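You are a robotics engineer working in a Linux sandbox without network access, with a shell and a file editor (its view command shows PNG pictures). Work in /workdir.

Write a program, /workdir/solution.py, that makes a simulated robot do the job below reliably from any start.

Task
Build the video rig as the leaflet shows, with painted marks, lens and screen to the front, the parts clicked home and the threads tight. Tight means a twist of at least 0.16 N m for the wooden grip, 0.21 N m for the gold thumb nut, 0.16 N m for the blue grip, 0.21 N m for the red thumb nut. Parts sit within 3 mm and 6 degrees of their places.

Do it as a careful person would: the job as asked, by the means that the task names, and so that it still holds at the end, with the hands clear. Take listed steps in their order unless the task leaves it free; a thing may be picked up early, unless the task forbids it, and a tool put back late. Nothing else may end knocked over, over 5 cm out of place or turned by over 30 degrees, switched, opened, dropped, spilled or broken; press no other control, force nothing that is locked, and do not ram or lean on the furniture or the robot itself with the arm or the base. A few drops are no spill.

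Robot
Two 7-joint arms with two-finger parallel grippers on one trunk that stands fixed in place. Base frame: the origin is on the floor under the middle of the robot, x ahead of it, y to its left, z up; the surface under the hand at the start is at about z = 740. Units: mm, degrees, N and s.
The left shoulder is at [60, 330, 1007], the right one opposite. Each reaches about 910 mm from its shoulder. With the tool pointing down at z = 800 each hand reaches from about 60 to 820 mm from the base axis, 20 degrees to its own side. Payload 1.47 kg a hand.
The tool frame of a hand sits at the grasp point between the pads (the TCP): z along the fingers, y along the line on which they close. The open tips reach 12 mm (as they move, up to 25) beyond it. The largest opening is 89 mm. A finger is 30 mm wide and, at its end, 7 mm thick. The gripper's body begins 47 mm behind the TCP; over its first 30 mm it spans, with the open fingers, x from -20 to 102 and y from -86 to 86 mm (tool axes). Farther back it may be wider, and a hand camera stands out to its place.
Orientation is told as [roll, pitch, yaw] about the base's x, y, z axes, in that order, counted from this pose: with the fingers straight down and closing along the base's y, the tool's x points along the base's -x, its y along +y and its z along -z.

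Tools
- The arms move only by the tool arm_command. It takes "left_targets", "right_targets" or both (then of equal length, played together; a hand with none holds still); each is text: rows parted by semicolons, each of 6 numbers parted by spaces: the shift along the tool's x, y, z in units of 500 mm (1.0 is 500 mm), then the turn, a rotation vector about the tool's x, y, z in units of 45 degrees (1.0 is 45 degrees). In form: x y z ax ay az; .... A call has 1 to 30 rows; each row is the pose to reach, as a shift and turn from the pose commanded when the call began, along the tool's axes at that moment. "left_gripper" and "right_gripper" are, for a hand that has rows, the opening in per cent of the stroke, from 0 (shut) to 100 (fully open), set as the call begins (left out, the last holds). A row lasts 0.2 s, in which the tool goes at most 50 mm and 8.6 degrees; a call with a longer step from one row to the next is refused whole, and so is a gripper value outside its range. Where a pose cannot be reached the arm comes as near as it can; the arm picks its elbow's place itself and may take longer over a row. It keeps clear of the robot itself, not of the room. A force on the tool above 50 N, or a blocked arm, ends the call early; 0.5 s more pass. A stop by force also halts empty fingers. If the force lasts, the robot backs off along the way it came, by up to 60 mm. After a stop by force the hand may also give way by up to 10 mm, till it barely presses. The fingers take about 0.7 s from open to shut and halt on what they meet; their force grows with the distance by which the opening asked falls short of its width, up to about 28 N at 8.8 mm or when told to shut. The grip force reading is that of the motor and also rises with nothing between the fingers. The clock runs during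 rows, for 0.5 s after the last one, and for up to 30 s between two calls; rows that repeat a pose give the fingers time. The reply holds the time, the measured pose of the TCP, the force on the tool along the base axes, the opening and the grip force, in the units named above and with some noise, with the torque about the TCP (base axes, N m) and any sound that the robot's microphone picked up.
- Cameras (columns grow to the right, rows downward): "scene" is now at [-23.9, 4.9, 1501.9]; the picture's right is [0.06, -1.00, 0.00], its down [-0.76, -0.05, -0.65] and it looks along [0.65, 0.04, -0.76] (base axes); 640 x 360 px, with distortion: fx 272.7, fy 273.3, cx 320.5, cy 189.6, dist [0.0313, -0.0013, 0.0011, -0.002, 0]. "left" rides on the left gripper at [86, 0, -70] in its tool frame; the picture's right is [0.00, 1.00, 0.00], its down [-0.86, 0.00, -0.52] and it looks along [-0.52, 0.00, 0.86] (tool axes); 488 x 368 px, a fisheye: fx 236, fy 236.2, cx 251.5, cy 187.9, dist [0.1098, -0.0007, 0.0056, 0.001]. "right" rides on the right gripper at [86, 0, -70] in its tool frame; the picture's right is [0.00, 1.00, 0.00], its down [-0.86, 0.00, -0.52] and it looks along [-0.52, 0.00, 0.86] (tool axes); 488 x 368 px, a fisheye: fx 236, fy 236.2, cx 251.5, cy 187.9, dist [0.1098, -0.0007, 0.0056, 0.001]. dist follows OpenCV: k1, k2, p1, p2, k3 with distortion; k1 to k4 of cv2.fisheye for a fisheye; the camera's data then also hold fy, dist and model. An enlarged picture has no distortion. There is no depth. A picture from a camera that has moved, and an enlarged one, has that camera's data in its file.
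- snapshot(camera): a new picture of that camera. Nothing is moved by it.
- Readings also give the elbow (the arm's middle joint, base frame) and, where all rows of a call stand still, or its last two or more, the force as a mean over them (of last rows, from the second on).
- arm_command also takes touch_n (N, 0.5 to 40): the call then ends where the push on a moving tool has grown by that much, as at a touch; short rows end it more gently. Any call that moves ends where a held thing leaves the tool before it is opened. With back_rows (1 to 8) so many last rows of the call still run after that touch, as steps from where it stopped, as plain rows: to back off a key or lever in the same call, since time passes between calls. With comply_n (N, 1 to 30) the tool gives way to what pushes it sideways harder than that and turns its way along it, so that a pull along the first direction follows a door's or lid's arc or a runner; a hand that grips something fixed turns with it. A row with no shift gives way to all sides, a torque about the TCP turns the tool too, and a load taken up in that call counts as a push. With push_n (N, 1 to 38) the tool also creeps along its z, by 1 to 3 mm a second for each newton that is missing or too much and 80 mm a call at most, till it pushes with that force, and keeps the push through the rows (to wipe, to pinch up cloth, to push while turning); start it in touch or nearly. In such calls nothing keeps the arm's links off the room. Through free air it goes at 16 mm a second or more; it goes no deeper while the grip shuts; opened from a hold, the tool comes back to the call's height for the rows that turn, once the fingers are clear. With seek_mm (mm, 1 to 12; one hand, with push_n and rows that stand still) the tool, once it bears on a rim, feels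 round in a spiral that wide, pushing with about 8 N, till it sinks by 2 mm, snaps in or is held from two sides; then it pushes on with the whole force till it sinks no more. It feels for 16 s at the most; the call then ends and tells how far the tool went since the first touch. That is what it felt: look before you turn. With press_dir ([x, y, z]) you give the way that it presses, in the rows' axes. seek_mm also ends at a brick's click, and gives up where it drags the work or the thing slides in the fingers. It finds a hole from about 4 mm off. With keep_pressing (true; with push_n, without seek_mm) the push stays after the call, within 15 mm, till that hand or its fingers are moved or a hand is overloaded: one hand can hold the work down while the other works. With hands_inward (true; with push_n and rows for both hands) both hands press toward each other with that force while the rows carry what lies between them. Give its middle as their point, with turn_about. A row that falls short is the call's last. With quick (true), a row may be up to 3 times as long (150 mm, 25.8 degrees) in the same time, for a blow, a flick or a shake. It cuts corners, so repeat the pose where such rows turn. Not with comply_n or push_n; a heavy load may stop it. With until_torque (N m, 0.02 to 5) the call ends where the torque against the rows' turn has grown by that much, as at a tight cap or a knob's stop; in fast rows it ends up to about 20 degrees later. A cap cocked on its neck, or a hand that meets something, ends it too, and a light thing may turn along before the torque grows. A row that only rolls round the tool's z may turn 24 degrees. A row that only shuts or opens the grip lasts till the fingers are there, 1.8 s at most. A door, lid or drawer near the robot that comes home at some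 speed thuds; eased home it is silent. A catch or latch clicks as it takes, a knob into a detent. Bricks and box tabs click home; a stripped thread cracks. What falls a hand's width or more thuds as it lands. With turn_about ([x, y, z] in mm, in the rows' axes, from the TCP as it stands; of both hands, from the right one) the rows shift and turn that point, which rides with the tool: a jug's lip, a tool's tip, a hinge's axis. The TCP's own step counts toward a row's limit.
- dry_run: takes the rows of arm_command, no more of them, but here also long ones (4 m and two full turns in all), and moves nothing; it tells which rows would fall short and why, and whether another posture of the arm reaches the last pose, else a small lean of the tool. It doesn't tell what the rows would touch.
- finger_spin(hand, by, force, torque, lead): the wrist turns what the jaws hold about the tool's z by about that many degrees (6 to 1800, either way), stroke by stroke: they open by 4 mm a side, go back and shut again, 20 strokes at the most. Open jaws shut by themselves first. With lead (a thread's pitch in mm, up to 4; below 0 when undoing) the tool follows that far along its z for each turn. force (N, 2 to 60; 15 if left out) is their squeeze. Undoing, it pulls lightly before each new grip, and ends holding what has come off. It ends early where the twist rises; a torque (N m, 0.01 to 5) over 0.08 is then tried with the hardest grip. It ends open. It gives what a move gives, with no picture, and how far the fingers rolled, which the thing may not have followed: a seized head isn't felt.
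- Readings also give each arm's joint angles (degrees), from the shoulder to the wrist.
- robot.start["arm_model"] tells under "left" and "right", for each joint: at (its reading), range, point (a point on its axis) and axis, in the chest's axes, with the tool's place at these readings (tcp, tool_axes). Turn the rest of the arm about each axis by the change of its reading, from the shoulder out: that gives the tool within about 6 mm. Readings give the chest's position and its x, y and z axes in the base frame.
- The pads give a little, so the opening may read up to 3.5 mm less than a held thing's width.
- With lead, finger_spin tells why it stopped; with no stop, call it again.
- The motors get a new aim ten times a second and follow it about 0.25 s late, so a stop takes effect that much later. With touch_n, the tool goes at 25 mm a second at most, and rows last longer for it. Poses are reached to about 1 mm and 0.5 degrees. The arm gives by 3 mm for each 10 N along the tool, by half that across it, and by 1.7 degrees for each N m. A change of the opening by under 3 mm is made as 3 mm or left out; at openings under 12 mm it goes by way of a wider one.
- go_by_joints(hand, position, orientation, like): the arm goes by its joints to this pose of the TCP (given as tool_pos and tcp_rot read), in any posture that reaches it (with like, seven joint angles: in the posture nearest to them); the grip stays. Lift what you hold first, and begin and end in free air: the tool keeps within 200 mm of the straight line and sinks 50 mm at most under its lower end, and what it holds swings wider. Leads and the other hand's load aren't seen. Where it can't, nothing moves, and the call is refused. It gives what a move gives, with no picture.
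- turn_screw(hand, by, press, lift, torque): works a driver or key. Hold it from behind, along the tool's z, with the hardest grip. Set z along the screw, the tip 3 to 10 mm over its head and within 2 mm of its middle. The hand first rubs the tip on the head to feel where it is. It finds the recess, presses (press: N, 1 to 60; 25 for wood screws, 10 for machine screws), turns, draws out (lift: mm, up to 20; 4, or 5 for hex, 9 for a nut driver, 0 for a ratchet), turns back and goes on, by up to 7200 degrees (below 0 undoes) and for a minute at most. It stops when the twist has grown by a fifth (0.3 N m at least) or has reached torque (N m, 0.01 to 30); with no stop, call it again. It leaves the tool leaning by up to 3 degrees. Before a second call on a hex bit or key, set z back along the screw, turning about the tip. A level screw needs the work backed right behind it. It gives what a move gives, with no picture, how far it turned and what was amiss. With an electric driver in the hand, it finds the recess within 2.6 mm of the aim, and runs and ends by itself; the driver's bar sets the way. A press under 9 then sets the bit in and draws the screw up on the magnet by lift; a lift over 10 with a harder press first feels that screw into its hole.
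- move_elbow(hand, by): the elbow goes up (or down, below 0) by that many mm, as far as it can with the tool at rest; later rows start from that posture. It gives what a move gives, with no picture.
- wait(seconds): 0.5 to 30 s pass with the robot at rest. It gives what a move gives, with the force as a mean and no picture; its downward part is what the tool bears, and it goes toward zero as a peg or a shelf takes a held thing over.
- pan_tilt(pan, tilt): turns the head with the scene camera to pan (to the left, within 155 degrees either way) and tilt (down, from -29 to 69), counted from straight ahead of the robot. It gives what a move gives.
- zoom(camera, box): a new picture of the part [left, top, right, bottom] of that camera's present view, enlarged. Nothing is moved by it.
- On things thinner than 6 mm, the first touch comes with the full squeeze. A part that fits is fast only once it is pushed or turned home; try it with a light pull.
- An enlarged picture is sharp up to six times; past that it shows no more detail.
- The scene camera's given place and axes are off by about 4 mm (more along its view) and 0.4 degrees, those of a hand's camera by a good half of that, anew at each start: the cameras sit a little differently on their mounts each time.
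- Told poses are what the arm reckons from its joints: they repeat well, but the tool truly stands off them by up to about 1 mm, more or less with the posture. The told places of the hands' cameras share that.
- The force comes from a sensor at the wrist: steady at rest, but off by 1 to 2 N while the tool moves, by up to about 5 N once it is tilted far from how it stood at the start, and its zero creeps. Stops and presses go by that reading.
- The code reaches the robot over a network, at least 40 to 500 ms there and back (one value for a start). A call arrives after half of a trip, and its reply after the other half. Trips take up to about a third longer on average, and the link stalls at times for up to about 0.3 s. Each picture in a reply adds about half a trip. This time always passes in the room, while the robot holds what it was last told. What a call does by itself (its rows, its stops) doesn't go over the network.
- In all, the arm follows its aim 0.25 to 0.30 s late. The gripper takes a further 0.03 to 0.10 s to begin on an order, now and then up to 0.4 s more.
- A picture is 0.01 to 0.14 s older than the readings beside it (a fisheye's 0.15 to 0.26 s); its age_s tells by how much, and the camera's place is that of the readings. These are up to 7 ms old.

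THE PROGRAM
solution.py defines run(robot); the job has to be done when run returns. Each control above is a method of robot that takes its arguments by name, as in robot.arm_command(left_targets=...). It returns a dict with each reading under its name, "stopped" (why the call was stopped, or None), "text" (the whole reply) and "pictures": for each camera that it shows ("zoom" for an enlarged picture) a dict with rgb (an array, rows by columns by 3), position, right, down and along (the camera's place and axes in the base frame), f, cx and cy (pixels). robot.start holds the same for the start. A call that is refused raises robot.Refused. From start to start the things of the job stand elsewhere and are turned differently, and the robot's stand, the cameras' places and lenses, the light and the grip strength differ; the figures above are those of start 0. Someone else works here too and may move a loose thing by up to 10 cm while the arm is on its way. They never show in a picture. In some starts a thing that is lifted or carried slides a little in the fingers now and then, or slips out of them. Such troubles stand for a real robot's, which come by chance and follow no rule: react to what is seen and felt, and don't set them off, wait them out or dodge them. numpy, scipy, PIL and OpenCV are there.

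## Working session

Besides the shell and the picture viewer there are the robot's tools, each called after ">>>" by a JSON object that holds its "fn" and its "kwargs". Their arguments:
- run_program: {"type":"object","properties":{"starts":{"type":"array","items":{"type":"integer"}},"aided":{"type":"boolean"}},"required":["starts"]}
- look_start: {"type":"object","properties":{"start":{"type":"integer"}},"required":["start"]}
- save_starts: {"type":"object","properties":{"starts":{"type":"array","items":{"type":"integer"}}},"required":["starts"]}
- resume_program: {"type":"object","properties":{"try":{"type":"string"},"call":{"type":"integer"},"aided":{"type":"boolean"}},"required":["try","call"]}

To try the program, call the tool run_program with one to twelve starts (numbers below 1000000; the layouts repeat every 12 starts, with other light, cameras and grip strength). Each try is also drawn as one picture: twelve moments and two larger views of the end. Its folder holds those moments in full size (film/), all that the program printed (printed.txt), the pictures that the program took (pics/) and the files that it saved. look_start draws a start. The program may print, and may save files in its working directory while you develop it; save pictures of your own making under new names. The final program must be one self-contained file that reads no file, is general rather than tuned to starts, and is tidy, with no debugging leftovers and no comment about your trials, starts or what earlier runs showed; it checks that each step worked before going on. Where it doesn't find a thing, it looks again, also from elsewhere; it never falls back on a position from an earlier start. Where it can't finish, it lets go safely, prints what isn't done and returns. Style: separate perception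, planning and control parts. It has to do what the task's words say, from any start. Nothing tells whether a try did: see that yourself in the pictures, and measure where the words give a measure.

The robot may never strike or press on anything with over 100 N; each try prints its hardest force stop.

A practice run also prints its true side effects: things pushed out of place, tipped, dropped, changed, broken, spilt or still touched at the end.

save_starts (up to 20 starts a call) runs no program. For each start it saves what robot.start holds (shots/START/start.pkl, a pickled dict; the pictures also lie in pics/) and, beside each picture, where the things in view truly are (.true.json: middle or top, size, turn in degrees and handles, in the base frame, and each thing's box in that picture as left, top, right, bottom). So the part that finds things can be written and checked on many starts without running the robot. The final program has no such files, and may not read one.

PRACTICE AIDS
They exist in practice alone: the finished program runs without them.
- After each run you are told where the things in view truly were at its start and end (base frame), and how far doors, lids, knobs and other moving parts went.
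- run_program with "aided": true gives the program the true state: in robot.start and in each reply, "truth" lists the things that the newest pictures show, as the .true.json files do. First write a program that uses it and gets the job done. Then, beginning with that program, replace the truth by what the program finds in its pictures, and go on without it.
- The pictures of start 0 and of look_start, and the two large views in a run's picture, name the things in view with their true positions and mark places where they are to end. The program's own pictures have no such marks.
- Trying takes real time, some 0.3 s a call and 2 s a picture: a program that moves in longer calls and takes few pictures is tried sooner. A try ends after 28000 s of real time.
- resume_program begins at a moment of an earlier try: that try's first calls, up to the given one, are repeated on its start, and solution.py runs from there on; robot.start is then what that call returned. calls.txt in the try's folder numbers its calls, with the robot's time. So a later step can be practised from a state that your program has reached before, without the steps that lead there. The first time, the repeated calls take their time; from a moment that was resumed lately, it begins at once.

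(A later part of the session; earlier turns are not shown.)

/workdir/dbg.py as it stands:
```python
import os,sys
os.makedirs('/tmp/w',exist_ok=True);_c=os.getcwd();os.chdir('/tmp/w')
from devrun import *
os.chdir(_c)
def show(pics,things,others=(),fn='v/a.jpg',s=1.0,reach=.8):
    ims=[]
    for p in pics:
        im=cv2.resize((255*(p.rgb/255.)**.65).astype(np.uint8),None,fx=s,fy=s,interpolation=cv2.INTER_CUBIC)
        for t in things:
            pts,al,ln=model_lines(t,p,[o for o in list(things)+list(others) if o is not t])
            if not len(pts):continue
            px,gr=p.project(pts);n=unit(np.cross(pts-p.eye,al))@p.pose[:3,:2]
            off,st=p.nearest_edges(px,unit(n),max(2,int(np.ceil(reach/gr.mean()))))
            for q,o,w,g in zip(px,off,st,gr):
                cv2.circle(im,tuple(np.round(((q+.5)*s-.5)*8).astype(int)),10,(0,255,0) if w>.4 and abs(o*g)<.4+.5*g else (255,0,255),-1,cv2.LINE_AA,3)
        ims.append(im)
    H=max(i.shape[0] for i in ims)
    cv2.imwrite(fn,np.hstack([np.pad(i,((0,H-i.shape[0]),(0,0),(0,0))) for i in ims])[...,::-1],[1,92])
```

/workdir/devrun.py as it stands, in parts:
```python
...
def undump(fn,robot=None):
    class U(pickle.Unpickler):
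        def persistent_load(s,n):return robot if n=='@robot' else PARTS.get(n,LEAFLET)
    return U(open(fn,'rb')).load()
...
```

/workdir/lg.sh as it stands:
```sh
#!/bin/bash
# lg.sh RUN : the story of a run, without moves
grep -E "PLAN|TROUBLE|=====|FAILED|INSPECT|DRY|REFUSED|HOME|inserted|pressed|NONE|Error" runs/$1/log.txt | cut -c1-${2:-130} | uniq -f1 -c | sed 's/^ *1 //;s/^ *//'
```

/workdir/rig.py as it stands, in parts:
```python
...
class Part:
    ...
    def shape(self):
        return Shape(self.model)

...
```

```bash
cd /workdir && ./lg.sh 021_start12 110
```

```text
59 PLAN top bar left y 22.0 lean 0/0 to (320.0 375.0 740.6) cost 5.6 centre (-0.0 161.0 18.0)
89 ===== filter holder
93 PLAN filter holder left y 10.0 lean 45/45 to (395.0 90.0 740.6) cost 6.3 centre (20.5 32.9 44.0)
112 PLAN filter holder left y 75.8 lean 0/0 final cost 0.8 centre (-0.0 0.0 63.5)
136  inserted True height 0.3
140  INSPECT filter holder fast True (0.6 0.8 0.5)
140 ===== release plate
144 PLAN release plate left x 41.6 lean 0/0 final cost 2.6 centre (0.0 0.0 10.0)
168  inserted True height -0.3
172  INSPECT release plate fast True (0.2 0.0 0.4)
172 ===== camera
172 PLAN camera left x 39.8 lean 1/0 final cost 2.7 centre (0.0 -42.0 50.9)
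194  inserted False height 2.7
198  INSPECT camera fast False (0.4 1.6 0.5)
208  pressed True
210  INSPECT camera fast True (0.7 0.9 0.8)
210 ===== orange battery
214 PLAN orange battery left y 29.7 lean 0/0 to (384.1 18.9 747.9) cost 12.5 centre (-2.3 0.0 21.8)
231 PLAN orange battery right y 29.7 lean 30/60 to (470.0 285.0 740.6) cost 8.9 centre (-4.4 0.0 39.7)
250 PLAN orange battery left x 14.6 lean 0/0 final cost 1.7 centre (0.0 0.0 40.6)
291  inserted True height 5.6
295  INSPECT orange battery fast True (0.5 4.2 1.2)
308  pressed False
310  INSPECT orange battery fast False (1.9 4.4 3.1)
323  pressed False
325  INSPECT orange battery fast False (2.5 4.2 3.6)
325 PLAN orange battery left x 14.6 lean 4/0 final cost 2.2 centre (0.0 0.0 40.6)
334 TROUBLE in take : it is caught on something
346  INSPECT orange battery fast False (0.5 7.7 1.1)
359  pressed False
361  INSPECT orange battery fast False (1.2 4.1 1.8)
374  pressed False
376  INSPECT orange battery fast False (2.0 3.9 2.6)
376 PLAN orange battery left x 14.6 lean 3/0 final cost 2.4 centre (0.0 0.0 40.6)
386 TROUBLE in take : it is caught on something
400  INSPECT orange battery fast False (0.7 6.0 1.3)
413  pressed False
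415  INSPECT orange battery fast False (0.5 3.9 0.8)
428  pressed False
430  INSPECT orange battery fast False (0.5 3.9 0.7)
430 PLAN orange battery left x 14.6 lean 1/0 final cost 2.6 centre (0.0 6.0 40.6)
439 TROUBLE in take : it is caught on something
451  INSPECT orange battery fast False (0.7 6.3 1.3)
464  pressed False
466  INSPECT orange battery fast False (0.7 3.9 0.9)
479  pressed False
481  INSPECT orange battery fast False (0.5 3.9 0.6)
481 FAILED orange battery it is caught on something
481 ===== bubble level
481 PLAN bubble level left x 20.6 lean 0/0 final cost 1.3 centre (0.0 0.0 17.6)
508  inserted True height 0.7
512  INSPECT bubble level fast True (1.0 0.5 1.3)
512 ===== memory card
528 PLAN memory card left x 2.1 lean 8/0 final cost 2.2 centre (0.0 0.0 28.6)
544 TROUBLE in aim : it is not in the hand as it should be
8 557 TROUBLE in plan : no grasp is free
557 TROUBLE in persist : no grasp is free
557 FAILED memory card no grasp is free
557 ===== purple filter
557 PLAN purple filter left y 25.5 lean 15/15 final cost 2.3 centre (0.1 0.0 84.9)
580  inserted False height -0.2
584  INSPECT purple filter fast False (0.2 -0.4 0.2)
584 ===== yellow filter
584 PLAN yellow filter left y 25.5 lean 15/15 final cost 3.2 centre (0.1 0.0 84.9)
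603  inserted False height 13.6
607  INSPECT yellow filter fast False (1.3 0.0 0.3)
607 ===== lens hood
607 PLAN lens hood left x 4.8 lean 47/45 final cost 8.5 centre (0.0 17.6 76.2)
611 PLAN lens hood left x 4.8 lean 12/0 final cost 3.6 centre (0.0 -0.0 82.5)
615 PLAN lens hood left x 4.8 lean 59/30 final cost 7.7 centre (0.0 -3.5 81.0)
624 TROUBLE in take : the fingers did not find it as thick as it is
625 PLAN lens hood left x 4.8 lean 60/30 final cost 7.0 centre (0.0 -19.7 76.9)
629 PLAN lens hood left x 4.8 lean 59/30 final cost 7.2 centre (0.0 19.7 76.9)
666  inserted False height 61.9
670  atseat lens hood NONE  [739.0, 784.0]
2 683  INSPECT lens hood fast False (3.6 1.4 2.7)
683 PLAN lens hood left x 4.8 lean 17/15 final cost 5.1 centre (0.0 -20.0 72.8)
687  recheck NONE 
698 PLAN lens hood left x 4.8 lean 17/15 final cost 5.5 centre (0.0 -20.0 72.8)
702  recheck NONE 
713 PLAN lens hood left x 4.8 lean 18/15 final cost 4.8 centre (0.0 -20.0 72.8)
717  recheck NONE 
728 PLAN lens hood left x 4.8 lean 20/15 final cost 4.5 centre (0.0 -20.0 72.8)
732  recheck NONE 
743 PLAN lens hood left x 4.8 lean 6/0 final cost 4.0 centre (0.0 -0.0 82.5)
747  recheck NONE 
758 TROUBLE in pick_up : it does not lie as it seemed to
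758 PLAN lens hood left x 4.8 lean 6/0 final cost 3.9 centre (0.0 -0.0 82.5)
762  recheck NONE 
773 PLAN lens hood left x 4.8 lean 6/0 final cost 3.9 centre (0.0 -0.0 82.5)
777  recheck NONE 
788 PLAN lens hood left x 4.8 lean 6/0 final cost 3.9 centre (0.0 -0.0 82.5)
792  recheck NONE 
803 PLAN lens hood left x 4.8 lean 6/0 final cost 3.9 centre (0.0 -0.0 82.5)
807  recheck NONE 
818 PLAN lens hood left x 4.8 lean 6/0 final cost 3.8 centre (0.0 -0.0 82.5)
822  recheck NONE 
833 TROUBLE in pick_up : it does not lie as it seemed to
833 PLAN lens hood left x 4.8 lean 6/0 final cost 3.9 centre (0.0 -0.0 82.5)
837  recheck NONE 
848 PLAN lens hood left x 4.8 lean 5/0 final cost 3.8 centre (0.0 -0.0 82.5)
852  recheck NONE 
863 PLAN lens hood left x 4.8 lean 6/0 final cost 3.8 centre (0.0 -0.0 82.5)
867  recheck NONE 
894 PLAN lens hood left y 63.6 lean 45/39 to (421.1 124.3 740.9) cost 8.8 centre (0.3 0.0 42.0)
911 PLAN lens hood left x 4.8 lean 6/0 final cost 3.6 centre (0.0 -0.0 82.5)
930  inserted False height 9.0
934  INSPECT lens hood fast False (0.2 -0.3 1.1)
934 ===== wooden grip
934 PLAN wooden grip right x 29.8 lean 15/15 to (395.0 105.0 740.6) cost 6.8 centre (0.0 -0.1 103.0)
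952 PLAN wooden grip left x 29.8 lean 0/0 final cost 2.1 centre (0.0 0.0 103.5)
979  inserted False height 5.5
989  INSPECT wooden grip fast True (0.6 0.4 0.3)
989 ===== blue grip
989 PLAN blue grip right x 29.8 lean 0/0 final cost 2.2 centre (0.0 0.0 103.5)
1010  inserted False height 5.5
1020  INSPECT blue grip fast True (0.3 -0.1 0.1)
1020 ===== top bar
1020 PLAN microphone right y 20.8 lean 2/0 to (400.4 108.1 740.6) cost 4.4 centre (-12.2 0.0 16.7)
1037 PLAN orange battery left x 14.6 lean 1/0 to (440.0 285.0 740.6) cost 5.6 centre (0.0 0.0 39.1)
1048 TROUBLE in take : it is caught on something
1049 PLAN orange battery left x 14.6 lean 2/0 to (440.0 285.0 740.6) cost 5.7 centre (0.0 0.3 37.4)
1060 TROUBLE in take : it is caught on something
1061 PLAN orange battery right x 14.6 lean 2/0 to (320.0 -90.0 740.6) cost 6.2 centre (0.0 0.3 37.4)
1073 TROUBLE in take : it is caught on something
1074 PLAN orange battery left x 14.6 lean 2/0 to (440.0 285.0 740.6) cost 6.1 centre (0.0 0.0 39.1)
1093 PLAN top bar right x 22.0 lean 15/15 final cost 2.0 centre (0.0 -0.2 19.3)
1116  inserted False height 1.4
1120  INSPECT top bar fast False (0.5 0.2 2.9)
1120 ===== gold thumb nut
1120 PLAN gold thumb nut right x 29.4 lean 2/0 to (320.0 -90.0 740.7) cost 6.4 centre (0.0 -0.0 9.6)
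1137 PLAN gold thumb nut left x 29.4 lean 0/0 final cost 2.0 centre (0.0 -0.0 9.6)
1159  inserted False height 7.2
1170  INSPECT gold thumb nut fast True (0.3 -0.1 0.3)
1170 ===== red thumb nut
1170 PLAN red thumb nut right x 29.4 lean 0/0 final cost 2.0 centre (0.0 -0.0 9.6)
1192  inserted False height 9.2
1203  INSPECT red thumb nut fast True (1.1 -0.4 0.2)
1203 ===== mic mount
1213 PLAN mic mount right x 58.0 lean 30/30 final cost 2.7 centre (0.0 -1.3 23.7)
1226 TROUBLE in aim : it cannot be lined up in this grasp
1235 PLAN mic mount left x 58.0 lean 0/0 final cost 0.9 centre (0.0 0.0 23.2)
1279  inserted True height 1.3
1283  INSPECT mic mount fast True (1.1 -0.1 0.5)
1283 ===== LED light
1283 PLAN LED light right y 75.4 lean 16/15 to (395.0 -168.8 765.9) cost 11.3 centre (3.0 0.0 24.6)
1302 PLAN LED light left y 75.4 lean 45/53 to (390.7 -152.3 744.1) cost 7.1 centre (6.1 0.0 54.7)
1321 PLAN LED light left x 33.5 lean 16/15 final cost 1.2 centre (0.0 -0.6 55.7)
1354  inserted True height -0.6
1358  INSPECT LED light fast True (2.8 -0.8 0.7)
1358 ===== monitor
1366 PLAN monitor right x 15.8 lean 2/0 final cost 0.8 centre (0.0 0.0 60.7)
1379 TROUBLE in aim : it is not in the hand as it should be
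1388 PLAN monitor right x 15.8 lean 0/0 final cost 0.9 centre (0.0 0.0 60.7)
1394 PLAN monitor right x 15.8 lean 0/0 final cost 0.8 centre (0.0 0.0 60.7)
1410 TROUBLE in aim : it is not in the hand as it should be
1419 PLAN monitor right x 15.8 lean 1/0 final cost 1.0 centre (0.0 0.0 68.1)
1425 PLAN monitor right x 15.8 lean 0/0 final cost 1.1 centre (0.0 0.0 68.1)
1431  recheck NONE 
1456 PLAN monitor right x 15.8 lean 0/0 final cost 1.1 centre (0.0 0.0 68.1)
1471 TROUBLE in aim : it is not in the hand as it should be
1480 PLAN monitor right x 15.8 lean 1/0 final cost 1.2 centre (0.0 0.0 68.1)
1486 PLAN monitor right x 15.8 lean 0/0 final cost 1.1 centre (0.0 0.0 68.1)
1503 TROUBLE in aim : it is not in the hand as it should be
1512 PLAN monitor right x 15.8 lean 1/0 final cost 1.5 centre (0.0 32.3 60.6)
1518  recheck NONE 
1545 PLAN monitor right x 15.8 lean 0/0 final cost 1.6 centre (0.0 -31.5 60.6)
1560 TROUBLE in aim : it is not in the hand as it should be
1569 PLAN monitor right x 15.8 lean 0/0 final cost 1.5 centre (0.0 32.3 60.6)
1575 PLAN monitor right x 15.8 lean 0/0 final cost 1.6 centre (0.0 32.3 60.6)
1592 TROUBLE in aim : it is not in the hand as it should be
1601 PLAN monitor right x 15.8 lean 2/0 final cost 1.5 centre (0.0 -31.5 60.6)
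1605 PLAN monitor right x 15.8 lean 2/0 final cost 1.6 centre (0.0 -31.5 60.6)
2 1611  recheck NONE 
1647 PLAN monitor right x 15.8 lean 0/0 final cost 1.6 centre (0.0 -31.5 60.6)
1651 PLAN monitor right x 15.8 lean 5/0 final cost 1.5 centre (0.0 -31.5 60.6)
1657 PLAN monitor right x 15.8 lean 3/0 final cost 1.6 centre (0.0 -31.5 60.6)
1663 TROUBLE in pick_up : it does not lie as it seemed to
1663 PLAN monitor right x 15.8 lean 24/15 final cost 2.1 centre (0.0 5.1 71.3)
2 1669  recheck NONE 
1707 PLAN monitor right x 15.8 lean 0/0 final cost 1.6 centre (0.0 -31.5 60.6)
1711  recheck NONE 
1736 PLAN monitor right x 15.8 lean 0/0 final cost 1.6 centre (0.0 -31.5 60.6)
5 1740  recheck NONE 
1818 TROUBLE in search : it is nowhere to be seen
1843 PLAN monitor right x 15.8 lean 0/0 final cost 1.6 centre (0.0 32.3 60.6)
1858 TROUBLE in aim : it is not in the hand as it should be
1867 FAILED monitor it is not in the hand as it should be
1867 ===== diffuser
1867 PLAN diffuser right y 23.5 lean 15/15 final cost 2.5 centre (0.1 0.0 55.0)
1888  inserted False height 2.2
1892  INSPECT diffuser fast False (0.4 1.3 0.5)
1892 ===== teal battery
1896 PLAN teal battery right z 47.5 lean 0/0 to (320.0 -143.8 747.8) cost 11.6 centre (-2.2 0.0 23.8)
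1913 PLAN teal battery left y 39.5 lean 60/30 final cost 8.0 centre (-2.8 0.0 44.7)
1954  inserted False height 16.0
1958  atseat teal battery NONE  None
2 1967  INSPECT teal battery fast False (1.0 16.9 1.5)
1976  pressed True
1978  INSPECT teal battery fast True (1.1 2.1 1.9)
1978 ===== microphone
1978 PLAN microphone left y 20.8 lean 0/0 final cost 1.2 centre (-6.2 0.0 21.2)
2003  inserted True height 0.5
2007  INSPECT microphone fast True (0.6 0.9 2.3)
2036 HOME (3.9 0.2)
```

```bash
cd /workdir
./lg.sh 021_start13 110 | grep -v "=====" | head -90
```

```text
59 PLAN blue grip right x 29.8 lean 46/45 to (395.0 -360.0 740.8) cost 10.8 centre (0.0 1.5 60.2)
63 PLAN blue grip right x 29.8 lean 20/7 to (437.4 5.5 755.5) cost 12.6 centre (0.0 0.7 98.3)
79 PLAN top bar left y 22.0 lean 0/0 to (380.0 240.0 740.8) cost 4.9 centre (-0.0 0.0 18.0)
119 PLAN filter holder left y 10.0 lean 60/30 final cost 5.8 centre (-22.9 32.9 37.2)
123 PLAN filter holder left y 10.0 lean 45/45 to (470.0 525.0 740.8) cost 6.3 centre (20.5 32.9 44.0)
139 PLAN filter holder left y 75.8 lean 0/0 final cost 0.8 centre (-0.0 0.0 63.5)
164  inserted True height 0.4
168  INSPECT filter holder fast True (0.7 0.7 0.5)
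172 PLAN release plate left x 41.6 lean 0/0 final cost 2.4 centre (0.0 0.0 10.0)
196  inserted True height -0.4
200  INSPECT release plate fast True (0.1 0.4 1.6)
200 PLAN camera left x 39.8 lean 0/0 final cost 2.9 centre (0.0 -42.0 50.9)
224  inserted False height 3.8
228  INSPECT camera fast False (0.9 1.6 1.1)
238  pressed True
240  INSPECT camera fast True (2.9 0.2 1.0)
244 TROUBLE in plan : no grasp is free
244 PLAN lens hood left y 63.6 lean 21/39 to (365.0 -97.8 741.0) cost 7.9 centre (0.3 0.0 42.0)
260 PLAN orange battery left y 29.7 lean 29/60 to (470.0 285.0 740.8) cost 9.9 centre (-4.4 0.0 39.7)
279 PLAN orange battery left x 14.6 lean 0/0 final cost 1.7 centre (0.0 0.0 40.6)
317  inserted True height 5.1
321  INSPECT orange battery fast True (1.1 5.4 2.6)
334  pressed False
336  INSPECT orange battery fast False (0.4 4.3 0.8)
349  pressed False
351  INSPECT orange battery fast False (1.0 4.7 2.1)
351 PLAN orange battery left x 14.6 lean 2/0 final cost 2.1 centre (0.0 0.0 40.6)
361 TROUBLE in take : it is caught on something
373  INSPECT orange battery fast False (0.7 6.0 1.3)
386  pressed False
388  INSPECT orange battery fast False (1.0 4.6 2.1)
401  pressed False
403  INSPECT orange battery fast False (0.8 4.7 1.8)
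403 PLAN orange battery left x 14.6 lean 2/0 final cost 2.4 centre (0.0 0.0 40.6)
412 TROUBLE in take : it is caught on something
426  INSPECT orange battery fast False (0.5 8.6 1.6)
439  pressed False
441  INSPECT orange battery fast False (0.4 4.8 1.0)
454  pressed False
456  INSPECT orange battery fast False (0.3 4.1 0.6)
456 PLAN orange battery left x 14.6 lean 0/0 final cost 2.6 centre (0.0 6.0 40.6)
466 TROUBLE in take : it is caught on something
478  INSPECT orange battery fast False (0.6 7.3 1.7)
491  pressed False
493  INSPECT orange battery fast False (0.3 4.8 1.3)
506  pressed False
508  INSPECT orange battery fast False (0.8 4.5 1.8)
508 FAILED orange battery it is caught on something
508 PLAN bubble level left x 20.6 lean 0/0 final cost 1.4 centre (0.0 0.0 17.6)
532  inserted True height 0.2
536  INSPECT bubble level fast True (1.2 0.9 1.0)
540  recheck NONE 
567 PLAN memory card left x 2.1 lean 0/0 final cost 2.0 centre (0.0 0.0 28.6)
579 TROUBLE in aim : it is not in the hand as it should be
588 PLAN memory card right x 2.1 lean 0/0 final cost 1.9 centre (0.0 0.0 28.6)
8 594 TROUBLE in plan : no grasp is free
594 TROUBLE in persist : no grasp is free
594 FAILED memory card no grasp is free
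594 PLAN purple filter left y 25.5 lean 15/15 final cost 2.3 centre (0.1 0.0 84.9)
618  inserted False height 0.1
622  INSPECT purple filter fast False (0.3 -0.1 0.2)
622 PLAN yellow filter left y 25.5 lean 15/15 final cost 3.2 centre (0.1 0.0 84.9)
643  inserted False height -0.1
647  INSPECT yellow filter fast False (1.1 0.3 0.5)
647 PLAN lens hood left x 4.8 lean 6/0 final cost 3.6 centre (0.0 -0.0 82.5)
666  inserted False height 9.5
670  INSPECT lens hood fast False (0.2 0.3 1.5)
670 PLAN wooden grip right x 29.8 lean 7/8 to (307.1 -75.6 755.5) cost 12.0 centre (0.0 -0.8 66.2)
2 689 PLAN wooden grip left x 29.8 lean 31/60 to (365.0 -120.0 740.8) cost 8.5 centre (0.0 -0.6 64.0)
712 PLAN wooden grip left x 29.8 lean 0/0 final cost 2.1 centre (0.0 0.0 103.5)
732  inserted False height 4.7
742  INSPECT wooden grip fast True (0.5 0.3 0.4)
742 PLAN blue grip right x 29.8 lean 31/60 to (380.0 -60.0 740.8) cost 8.7 centre (0.0 -0.6 64.0)
763 PLAN blue grip right x 29.8 lean 0/0 final cost 2.2 centre (0.0 0.0 103.5)
783  inserted False height 4.8
793  INSPECT blue grip fast True (0.3 -0.1 0.2)
793 PLAN orange battery left x 14.6 lean 1/0 to (470.0 285.0 740.8) cost 5.6 centre (0.0 0.0 39.1)
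799  recheck NONE 
810 PLAN orange battery left x 14.6 lean 1/0 to (470.0 285.0 740.8) cost 5.6 centre (0.0 0.0 39.1)
5 814 TROUBLE in plan : no grasp is free
814 TROUBLE in persist : no grasp is free
814 FAILED top bar no grasp is free
843 HOME (3.7 0.1)
```

```bash
cd /workdir && awk '($1>=250 && $1<=295)' runs/021_start12/log.txt | cut -c1-150 | grep -v " r1  " | tail -42
```

```text
260    l r1 gripper=5.2 (469.1 284.8 802.9) (-0.2 0.0 120.4) F (-0.1 0.0 0.3)  w 14.8
261    l r4 touch_n=5.4 (468.5 285.0 830.7) (-0.2 0.0 120.4) F (-0.1 0.3 -0.3)  w 14.8
263    l r15  (641.4 66.9 919.0) (0.2 0.2 90.1) F (0.0 0.1 -0.1)  w 14.8
265  inhand sup 0.89 seen 162 d (-0.3 0.4 -1.2) (-0.4 0.2 0.2) doubt (0.6 0.3 0.7 0.5 0.5 0.7) err(-0.2 -0.1 0.7)
265  facing (0.0 0.0 -0.7 0.0) unsure
265  rig True (595.1 31.5 748.6) 0.3 err(-0.9 -0.5 1.1)
265  pair seat-nominal (0.2 0.4 0.4) (0.2 -0.3 0.4) held-seat (-3.4 -2.1 51.0) (-0.9 0.8 -0.8)
266    l r2  (644.1 68.9 910.2) (-0.5 -0.9 90.8) F (-0.2 -0.2 -0.1)  w 14.8
268  inhand sup 0.85 seen 164 d (0.5 0.3 -0.4) (-0.2 0.1 0.0) doubt (0.6 0.3 0.7 0.6 0.5 0.7) err(-0.2 -0.5 0.5)
268  facing (0.0 0.0 -0.7 0.0) unsure
268  rig True (595.2 31.7 748.6) 0.3 err(-0.8 -0.3 1.1)
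268  pair seat-nominal (0.1 0.3 0.2) (0.2 -0.4 0.4) held-seat (-0.3 0.7 41.8) (-0.3 0.5 0.0)
268  insert rise 0 tool at seat (643.8 67.9 868.4)
270    l r8 touch_n=3 @(-0.4 -0.5 32.8) (-1.2 -1.4 90.8) F (-0.5 0.0 -0.6)  w 14.8 touch7
271    l r8 push_n=4 @(-0.6 -0.8 23.4) (-1.2 -1.4 90.8) F (-1.5 0.7 2.9) T-0.03 0.04 -0.02 w 14.8
272    l r6 push_n=1 @(-0.8 -0.7 23.6) (-1.3 -1.4 90.8) F (-0.7 0.2 0.6) T-0.04 -0.02 -0.02 w 14.8
273    l r8 touch_n=4 @(-0.9 -0.8 21.8) (-1.3 -1.3 90.8) F (-0.2 0.0 -1.9)  w 14.8 touch3
274    l r6 push_n=5 @(-0.6 -0.6 17.5) (-1.3 -1.4 90.8) F (-2.3 1.0 4.8) T0.06 0.08 -0.02 w 14.8
275    l r6 push_n=2.1 @(-0.9 -0.4 17.5) (-1.4 -1.3 90.8) F (-0.2 -0.4 2.7) T0.01 0.01 -0.03 w 14.8
276    l r6 push_n=1 @(-0.9 -0.4 17.6) (-1.4 -1.3 90.8) F (-0.8 0.1 2.1) T0.04 0.03 -0.02 w 14.8
277    l r6 touch_n=4 @(-0.9 -0.5 17.1) (-1.4 -1.3 90.8) F (0.3 -0.5 -0.2)  w 14.8 touch3
278    l r6 push_n=5 @(-1.1 -0.3 17.0) (-1.7 -1.2 90.8) F (-0.4 -0.6 5.0) T0.04 -0.03 0.00 w 14.8
279    l r6 push_n=2.1 @(-1.0 -0.4 17.1) (-1.5 -1.2 90.8) F (0.4 -0.5 2.4) T-0.03 -0.01 -0.02 w 14.8
280    l r6 push_n=1 @(-1.0 -0.4 17.2) (-1.4 -1.3 90.8) F (-0.1 -0.3 0.4) T0.00 -0.02 -0.02 w 14.8
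281    l r6 touch_n=4 @(-0.9 -0.5 17.2) (-1.4 -1.3 90.8) F (0.0 -0.5 0.3)  w 14.8 touch3
282    l r6 push_n=5 @(-1.3 -0.4 17.0) (-1.7 -1.2 90.8) F (0.6 -0.7 3.8) T-0.01 -0.03 -0.02 w 14.8
283    l r6 push_n=2.1 @(-1.0 -0.4 17.0) (-1.5 -1.2 90.7) F (-0.1 -0.9 2.6) T-0.05 0.03 -0.04 w 14.8
284    l r6 push_n=1 @(-1.0 -0.5 17.2) (-1.4 -1.2 90.8) F (0.0 -0.5 0.5) T-0.03 0.04 -0.03 w 14.8
285    l r6 touch_n=4 @(-1.0 -0.5 17.2) (-1.4 -1.3 90.8) F (0.1 -0.4 0.4)  w 14.8 touch3
286    l r6 push_n=5 @(-1.2 -0.5 17.1) (-1.6 -1.3 90.8) F (0.2 0.5 4.3) T0.00 0.02 -0.01 w 14.8
287    l r8 push_n=10 @(-1.2 -0.4 15.4) (-1.6 -1.2 90.8) F (0.0 -0.1 9.2) T0.03 -0.03 -0.02 w 14.8
288    l r8 push_n=15 @(-0.7 -0.1 5.7) (-1.5 -1.0 90.9) F (-2.3 1.6 14.0) T-0.03 0.17 -0.02 w 14.8 heard: snap
289    l r6 push_n=6.3 @(-1.1 0.3 5.7) (-1.8 -0.6 90.8) F (-0.9 0.5 7.8) T-0.08 0.12 -0.03 w 14.8
290    l r6 push_n=2.6 @(-1.5 0.2 5.5) (-2.2 -0.5 90.8) F (1.1 0.1 3.1) T0.02 0.10 -0.03 w 14.8
291    l r6 push_n=1 @(-1.3 0.2 5.6) (-2.1 -0.5 90.8) F (0.8 -0.1 0.3) T-0.07 0.10 -0.04 w 14.8
291  inserted True height 5.6
292    l r1 gripper=23.1 (642.3 68.0 874.2) (-2.0 -0.8 90.8) F (-0.3 -0.2 -0.1)  w 20.2
293    l r3  (639.9 67.4 919.0) (-2.0 -0.8 90.8) F (0.1 0.0 -0.2)  w 20.2
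295  rig True (595.1 31.8 748.6) 0.2 err(-0.9 -0.2 1.1)
295  atseat orange battery sup 0.91 col 0.96 err(-0.5 -0.3 -1.2) [811.0, 856.0]
295  pair seat-nominal (-0.1 -0.0 0.5) (0.1 -0.2 0.4) held-seat (0.4 0.2 4.2) (0.5 -1.1 -0.2)
295  INSPECT orange battery fast True (0.5 4.2 1.2)
```

```bash
cd /workdir && ls runs/021_start13/ov | sed -n 18,45p | tr '\n' ' '; grep -E "^2[4-9][0-9] " runs/021_start13/log.txt | grep -E "facing|recheck|inhand" | cut -c1-140; cat > tl.py <<'E'
import sys,cv2,numpy as np
# tl.py scale cols files...  -> v/a.jpg
s=float(sys.argv[1]);c=int(sys.argv[2]);ims=[cv2.resize(cv2.imread(f),None,fx=s,fy=s,interpolation=cv2.INTER_AREA if s<1 else cv2.INTER_CUBIC) for f in sys.argv[3:]]
H=max(i.shape[0] for i in ims);W=max(i.shape[1] for i in ims)
ims=[np.pad(i,((0,H-i.shape[0]),(0,W-i.shape[1]),(0,0))) for i in ims];ims+=[ims[0]*0]*(-len(ims)%c)
cv2.imwrite('v/a.jpg',np.vstack([np.hstack(ims[i:i+c]) for i in range(0,len(ims),c)]),[1,90])
E
python3 - <<'E'
import cv2,glob,numpy as np
fs=sorted(glob.glob('/workdir/runs/021_start13/pics/*zoom.png'))
n=lambda f:int(f.split('/')[-1].split('_')[0])
print([n(f) for f in fs if 240<n(f)<325])
E
```

```text
0176_look.jpg 0184_hand.jpg 0184_pair.jpg 0187_hand.jpg 0187_pair.jpg 0200_pair.jpg 0204_look.jpg 0213_hand.jpg 0213_pair.jpg 0216_hand.jpg 0216_pair.jpg 0228_pair.jpg 0240_pair.jpg 0244_look.jpg 0248_look.jpg 0256_hand.jpg 0266_look.jpg 0275_hand.jpg 0283_look.jpg 0292_hand.jpg 0292_pair.jpg 0295_hand.jpg 0295_pair.jpg 0321_pair.jpg 0336_pair.jpg 0351_pair.jpg 0355_look.jpg 0373_pair.jpg 244  recheck orange (510.4 329.0 753.2) up(-1.00 0.01 0.01) yaw 96 err(2.4 -0.0 -1.8) moved(2.5)
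244  facing (0.9 0.0 -0.9 0.0) sure
248  recheck lens h (469.5 364.0 772.9) up(0.92 -0.00 0.40) yaw 157 err(-6.3 3.1 0.7) moved(1.1)
256  inhand sup 0.91 seen 570 d (-1.2 -0.6 0.2) (-0.1 -0.7 0.0) doubt (0.3 0.3 0.4 0.3 0.3 0.3) err(0.2 0.7 0.8)
266  recheck orange (509.0 327.9 755.0) up(-1.00 -0.00 -0.01) yaw 95 err(1.0 -1.1 0.0) moved(2.5)
266  facing (0.9 0.0 -0.9 0.0) sure
275  inhand sup 0.93 seen 159 d (0.2 0.3 -0.2) (-0.1 1.1 0.4) doubt (0.6 0.3 0.9 0.6 0.4 0.5) err(0.8 -0.2 -0.1)
283  recheck orange (469.7 284.5 762.4) up(-0.00 0.00 1.00) yaw 61 err(0.7 0.5 0.4) moved(0.6)
283  facing (0.7 0.0 -0.6 0.0) sure
292  inhand sup 0.91 seen 160 d (-0.9 -0.3 -0.0) (0.1 0.7 -0.1) doubt (0.6 0.3 0.7 0.6 0.5 0.7) err(0.7 0.3 0.2)
292  facing (0.0 0.0 -0.4 0.0) unsure
295  inhand sup 0.84 seen 160 d (0.3 -0.2 -0.6) (0.1 0.2 -0.3) doubt (0.6 0.3 0.7 0.6 0.6 0.7) err(0.5 0.6 0.5)
295  facing (0.0 0.0 -0.7 0.0) unsure
[245, 246, 248, 249, 261, 262, 274, 275, 278, 279, 283, 284, 291, 292, 302, 303, 312, 313, 320, 321]
```

```bash
cd /workdir && cat > kv.py <<'E'
from dbg import *
# kv.py scale files(k pickles) : raw pictures, brightened
s=float(sys.argv[1]);ims=[]
for f in sys.argv[2:]:
    f,_,which=f.partition(':')
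    o=undump(f);pics=[x for x in o if isinstance(x,list) and x and isinstance(x[0],Picture)][0]
    for i,p in enumerate(pics):
        if which and str(i) not in which:continue
        im=(255*(p.rgb/255.)**.65).astype(np.uint8);k=s*400/im.shape[0]
        ims.append(cv2.resize(im,None,fx=k,fy=k,interpolation=cv2.INTER_AREA if k<1 else cv2.INTER_CUBIC)[:int(400*s)-1])
cv2.imwrite('v/a.jpg',np.hstack(ims)[...,::-1],[1,92])
E
python3 kv.py 0.9 runs/021_start13/k/0266_look.pkl:0 runs/021_start13/k/0283_look.pkl:0 runs/021_start13/k/0295_hand.pkl
```

```text
(no output)
```

View /workdir/v/a.jpg

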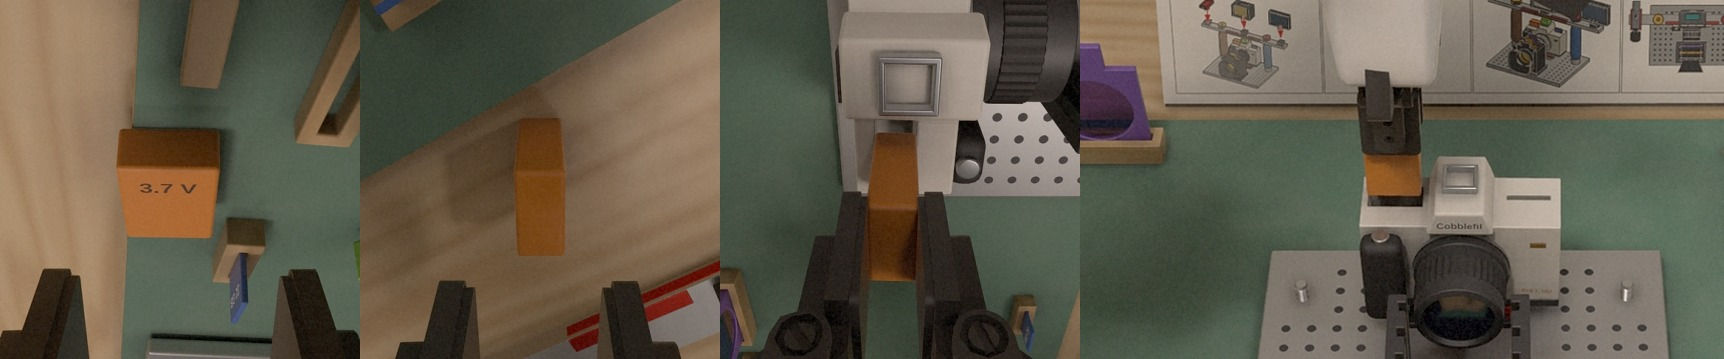

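```bash
cd /workdir && ./lg.sh 021_start14 105 | grep -v "=====" | awk '{k=$2" "$3" "$4" "$5; if ($2=="recheck"||$3=="recheck") next; c[k]++; if (c[k]<=3) print}' | head -90
```

```text
59 PLAN blue grip right x 29.8 lean 7/7 to (397.1 -322.6 755.0) cost 12.2 centre (0.0 0.0 39.1)
97 PLAN filter holder left y 10.0 lean 49/30 final cost 4.3 centre (14.9 32.9 64.8)
122  inserted False height 4.7
126  INSPECT filter holder fast False (0.5 5.0 1.5)
136  pressed True
138  INSPECT filter holder fast True (0.7 0.6 0.6)
148 PLAN release plate left y 55.6 lean 15/15 to (320.0 15.0 740.3) cost 6.4 centre (10.3 0.0 9.8)
165 PLAN release plate left x 41.6 lean 0/0 final cost 2.3 centre (0.0 0.0 10.0)
175 TROUBLE in go : it slipped out of the fingers
202 PLAN release plate right x 41.6 lean 0/0 final cost 2.4 centre (0.0 0.0 10.0)
227  inserted True height -0.3
231  INSPECT release plate fast True (0.2 -0.3 0.1)
231 PLAN camera left x 39.8 lean 0/0 final cost 2.8 centre (0.0 -42.0 50.9)
264 PLAN camera left x 39.8 lean 0/0 final cost 2.8 centre (0.0 -42.0 50.9)
287  inserted False height 4.5
291  INSPECT camera fast False (0.7 1.8 1.1)
304  pressed False
306  INSPECT camera fast False (0.5 1.2 1.5)
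319  pressed False
321  INSPECT camera fast False (0.7 0.8 1.4)
321 PLAN camera right x 39.8 lean 0/0 final cost 2.7 centre (0.0 -42.0 50.9)
346  inserted False height 3.3
363  pressed False
380 PLAN camera right x 39.8 lean 0/0 final cost 2.7 centre (0.0 -42.0 50.9)
403  inserted False height 3.3
437 PLAN camera right x 39.8 lean 0/0 final cost 2.7 centre (0.0 -42.0 50.9)
461  inserted False height 3.2
518  inserted False height 3.1
576  inserted False height 3.1
634  inserted False height 3.2
695  inserted False height 2.6
752  inserted False height 2.7
786 TROUBLE in persist : it took too many moves
786 FAILED camera it took too many moves
786 PLAN purple filter left y 25.5 lean 15/15 final cost 2.3 centre (0.1 0.0 84.9)
809  inserted False height 0.1
813  INSPECT purple filter fast False (2.3 1.3 0.6)
813 PLAN yellow filter left y 25.5 lean 15/15 final cost 3.2 centre (0.1 0.0 84.9)
835  inserted False height -0.1
839  INSPECT yellow filter fast False (1.2 -0.1 0.5)
839 PLAN lens hood left x 4.8 lean 1/0 final cost 3.7 centre (0.0 -0.0 82.5)
857  inserted False height 4.6
861  INSPECT lens hood fast False (0.6 -0.3 1.4)
861 PLAN wooden grip right x 29.8 lean 30/30 to (320.0 15.0 740.3) cost 6.4 centre (0.0 -0.1 93.8)
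880 PLAN wooden grip left x 29.8 lean 0/0 final cost 2.1 centre (0.0 0.0 103.5)
901  inserted False height 5.1
911  INSPECT wooden grip fast True (0.4 0.4 0.3)
911 PLAN blue grip right x 29.8 lean 31/60 to (320.0 15.0 740.3) cost 8.5 centre (0.0 -0.6 64.0)
931 PLAN blue grip right x 29.8 lean 0/0 final cost 2.2 centre (0.0 0.0 103.5)
950  inserted False height 6.8
960  INSPECT blue grip fast True (1.1 1.8 0.3)
960 PLAN red thumb nut right x 29.4 lean 0/0 to (425.0 -390.0 740.4) cost 6.2 centre (0.0 -0.0 9.6)
977 PLAN camera left x 39.8 lean 0/0 to (429.8 332.6 740.3) cost 7.9 centre (0.0 -42.0 50.9)
1001 PLAN top bar left x 22.0 lean 0/0 final cost 1.5 centre (0.0 0.0 18.0)
1026  inserted False height 1.5
1030  INSPECT top bar fast False (1.0 0.7 2.2)
1030 PLAN gold thumb nut right x 29.4 lean 0/0 to (365.0 0.0 740.4) cost 6.2 centre (0.0 -0.0 9.6)
1049 PLAN gold thumb nut left x 29.4 lean 0/0 final cost 2.0 centre (0.0 -0.0 9.6)
1071  inserted False height 7.9
1082  INSPECT gold thumb nut fast True (1.5 -0.3 1.1)
1082 PLAN red thumb nut right x 29.4 lean 0/0 final cost 2.0 centre (0.0 -0.0 9.6)
1108  inserted False height 8.8
1119  INSPECT red thumb nut fast True (1.3 -0.4 0.3)
2 1125 PLAN mic mount left x 58.0 lean 0/0 final cost 1.0 centre (0.0 0.0 23.2)
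1163  inserted True height 0.8
1167  INSPECT mic mount fast True (1.2 0.9 0.3)
1167 PLAN LED light right y 75.4 lean 24/30 to (440.0 -318.8 765.6) cost 11.1 centre (7.1 0.0 33.8)
1186 PLAN LED light left y 75.4 lean 45/53 to (382.1 4.9 743.7) cost 7.0 centre (6.1 0.0 54.7)
1204 PLAN LED light left x 33.5 lean 16/15 final cost 1.2 centre (0.0 -0.6 55.7)
1238  inserted True height 1.3
1242  INSPECT LED light fast True (2.9 -1.1 0.2)
1248 PLAN monitor right x 15.8 lean 1/0 final cost 0.8 centre (0.0 0.0 60.7)
1263 TROUBLE in aim : it is not in the hand as it should be
1272 PLAN monitor right x 15.8 lean 1/0 final cost 0.9 centre (0.0 0.0 60.7)
1278 PLAN monitor right x 15.8 lean 0/0 final cost 0.8 centre (0.0 0.0 60.7)
1295 TROUBLE in aim : it is not in the hand as it should be
1324 TROUBLE in aim : it is not in the hand as it should be
1449 TROUBLE in search : it is nowhere to be seen
1527 TROUBLE in search : it is nowhere to be seen
1605 TROUBLE in search : it is nowhere to be seen
1761 FAILED monitor it is nowhere to be seen
1761 PLAN diffuser right y 23.5 lean 15/15 final cost 2.5 centre (0.1 0.0 55.0)
9 1765 TROUBLE in plan : no grasp is free
1765 TROUBLE in persist : no grasp is free
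1765 FAILED diffuser no grasp is free
1769 PLAN teal battery right y 39.5 lean 0/0 to (440.0 -261.2 747.5) cost 11.6 centre (-2.3 0.0 23.8)
1788 PLAN teal battery right y 39.5 lean 60/30 final cost 8.0 centre (-2.8 0.0 44.7)
1836  inserted False height 19.1
1840  atseat teal battery NONE  None
2 1851  INSPECT teal battery fast False (0.5 17.6 1.7)
```

```bash
cd /workdir && ./lg.sh 021_start17 135 | grep -v "=====" | grep -v "orange battery fast\|pressed False" | sed -n '8,70p'
```

```text
153 PLAN release plate left x 41.6 lean 0/0 final cost 2.6 centre (0.0 0.0 10.0)
178  inserted True height -0.4
182  INSPECT release plate fast True (0.1 -0.0 0.2)
182 PLAN camera left x 39.8 lean 0/0 final cost 2.7 centre (0.0 -42.0 50.9)
205  inserted False height 3.2
209  INSPECT camera fast False (1.2 2.1 0.7)
219  pressed True
221  INSPECT camera fast True (0.7 1.1 0.5)
225 PLAN orange battery left z 43.7 lean 2/0 to (320.0 -21.9 747.7) cost 12.6 centre (-2.2 0.0 21.8)
241 PLAN orange battery right y 29.7 lean 30/60 to (320.0 0.0 740.4) cost 9.0 centre (-4.4 0.0 39.7)
260 PLAN orange battery left x 14.6 lean 0/0 final cost 1.8 centre (0.0 0.0 40.6)
301  inserted True height 5.4
335 PLAN orange battery left x 14.6 lean 2/0 final cost 2.1 centre (0.0 0.0 40.6)
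344 TROUBLE in take : it is caught on something
386 PLAN orange battery left x 14.6 lean 2/0 final cost 2.4 centre (0.0 0.0 40.6)
396 TROUBLE in take : it is caught on something
440 PLAN orange battery left x 14.6 lean 1/0 final cost 2.6 centre (0.0 6.0 40.6)
449 TROUBLE in take : it is caught on something
491 FAILED orange battery it is caught on something
491 PLAN bubble level left x 20.6 lean 15/15 final cost 2.3 centre (0.0 -1.2 18.6)
516  inserted True height 0.2
520  INSPECT bubble level fast True (0.5 0.2 0.7)
536 PLAN memory card left x 2.1 lean 23/0 final cost 3.2 centre (0.0 0.0 28.6)
540 PLAN memory card left x 2.1 lean 0/0 final cost 2.1 centre (0.0 0.0 28.6)
546 PLAN memory card left x 2.1 lean 0/0 final cost 2.0 centre (0.0 0.0 28.6)
560 TROUBLE in aim : it is not in the hand as it should be
569 PLAN memory card left x 2.1 lean 1/0 final cost 2.1 centre (0.0 0.0 28.6)
8 575 TROUBLE in plan : no grasp is free
575 TROUBLE in persist : no grasp is free
575 FAILED memory card no grasp is free
575 PLAN purple filter left y 25.5 lean 15/15 final cost 2.3 centre (0.1 0.0 84.9)
596  inserted False height 0.4
600  INSPECT purple filter fast False (0.6 0.0 0.3)
600 PLAN yellow filter left y 25.5 lean 15/15 final cost 3.2 centre (0.1 0.0 84.9)
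621  inserted False height 0.1
625  INSPECT yellow filter fast False (1.6 0.5 0.7)
625 PLAN lens hood left x 4.8 lean 7/0 final cost 3.6 centre (0.0 -0.0 82.5)
646  inserted False height 9.2
650  INSPECT lens hood fast False (0.0 -0.2 1.1)
650 PLAN wooden grip right x 29.8 lean 15/15 to (320.0 0.0 740.4) cost 6.8 centre (0.0 -0.1 103.0)
669 PLAN wooden grip left x 29.8 lean 0/0 final cost 2.1 centre (0.0 0.0 103.5)
690  inserted False height 3.9
700  INSPECT wooden grip fast True (0.5 0.2 0.5)
700 PLAN blue grip right x 29.8 lean 0/0 final cost 2.2 centre (0.0 0.0 103.5)
722  inserted False height 4.6
732  INSPECT blue grip fast True (0.3 -0.0 0.2)
732 PLAN mic mount right y 30.5 lean 0/0 to (320.0 0.0 740.4) cost 4.3 centre (-0.0 0.0 23.2)
749 PLAN orange battery left x 14.6 lean 1/0 to (410.0 300.0 740.4) cost 5.6 centre (0.0 0.0 39.1)
760 TROUBLE in take : it is caught on something
761 PLAN orange battery left x 14.6 lean 1/0 to (410.0 300.0 740.4) cost 5.7 centre (0.0 0.3 37.4)
767  recheck NONE 
780 PLAN orange battery left x 14.6 lean 1/0 to (410.0 300.0 740.4) cost 5.8 centre (0.0 0.0 39.1)
784  recheck NONE 
797 PLAN orange battery left x 14.6 lean 1/0 to (410.0 300.0 740.4) cost 5.8 centre (0.0 0.3 37.4)
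807 TROUBLE in take : it is caught on something
808 PLAN orange battery right x 14.6 lean 3/0 to (320.0 -105.0 740.4) cost 6.1 centre (0.0 0.3 37.4)
820 TROUBLE in take : it is caught on something
821 PLAN orange battery left x 14.6 lean 2/0 to (410.0 300.0 740.4) cost 6.2 centre (0.0 0.0 40.6)
834 TROUBLE in go : the hand was stopped: stopped in row 23 (left hand): the force on the tool passed its limit at 50 N (the readings a
837 TROUBLE in go : the hand was stopped: stopped in row 3 (left hand): the force on the tool passed its limit at 50 N (the readings ar
840 TROUBLE in go : the hand was stopped: stopped in row 3 (left hand): the force on the tool passed its limit at 56 N (the readings ar
843 TROUBLE in go : the hand was stopped: stopped in row 3 (left hand): the force on the tool passed its limit at 72 N (the readings ar
852   REFUSED go_by_joints it found no way there; nothing moved
```

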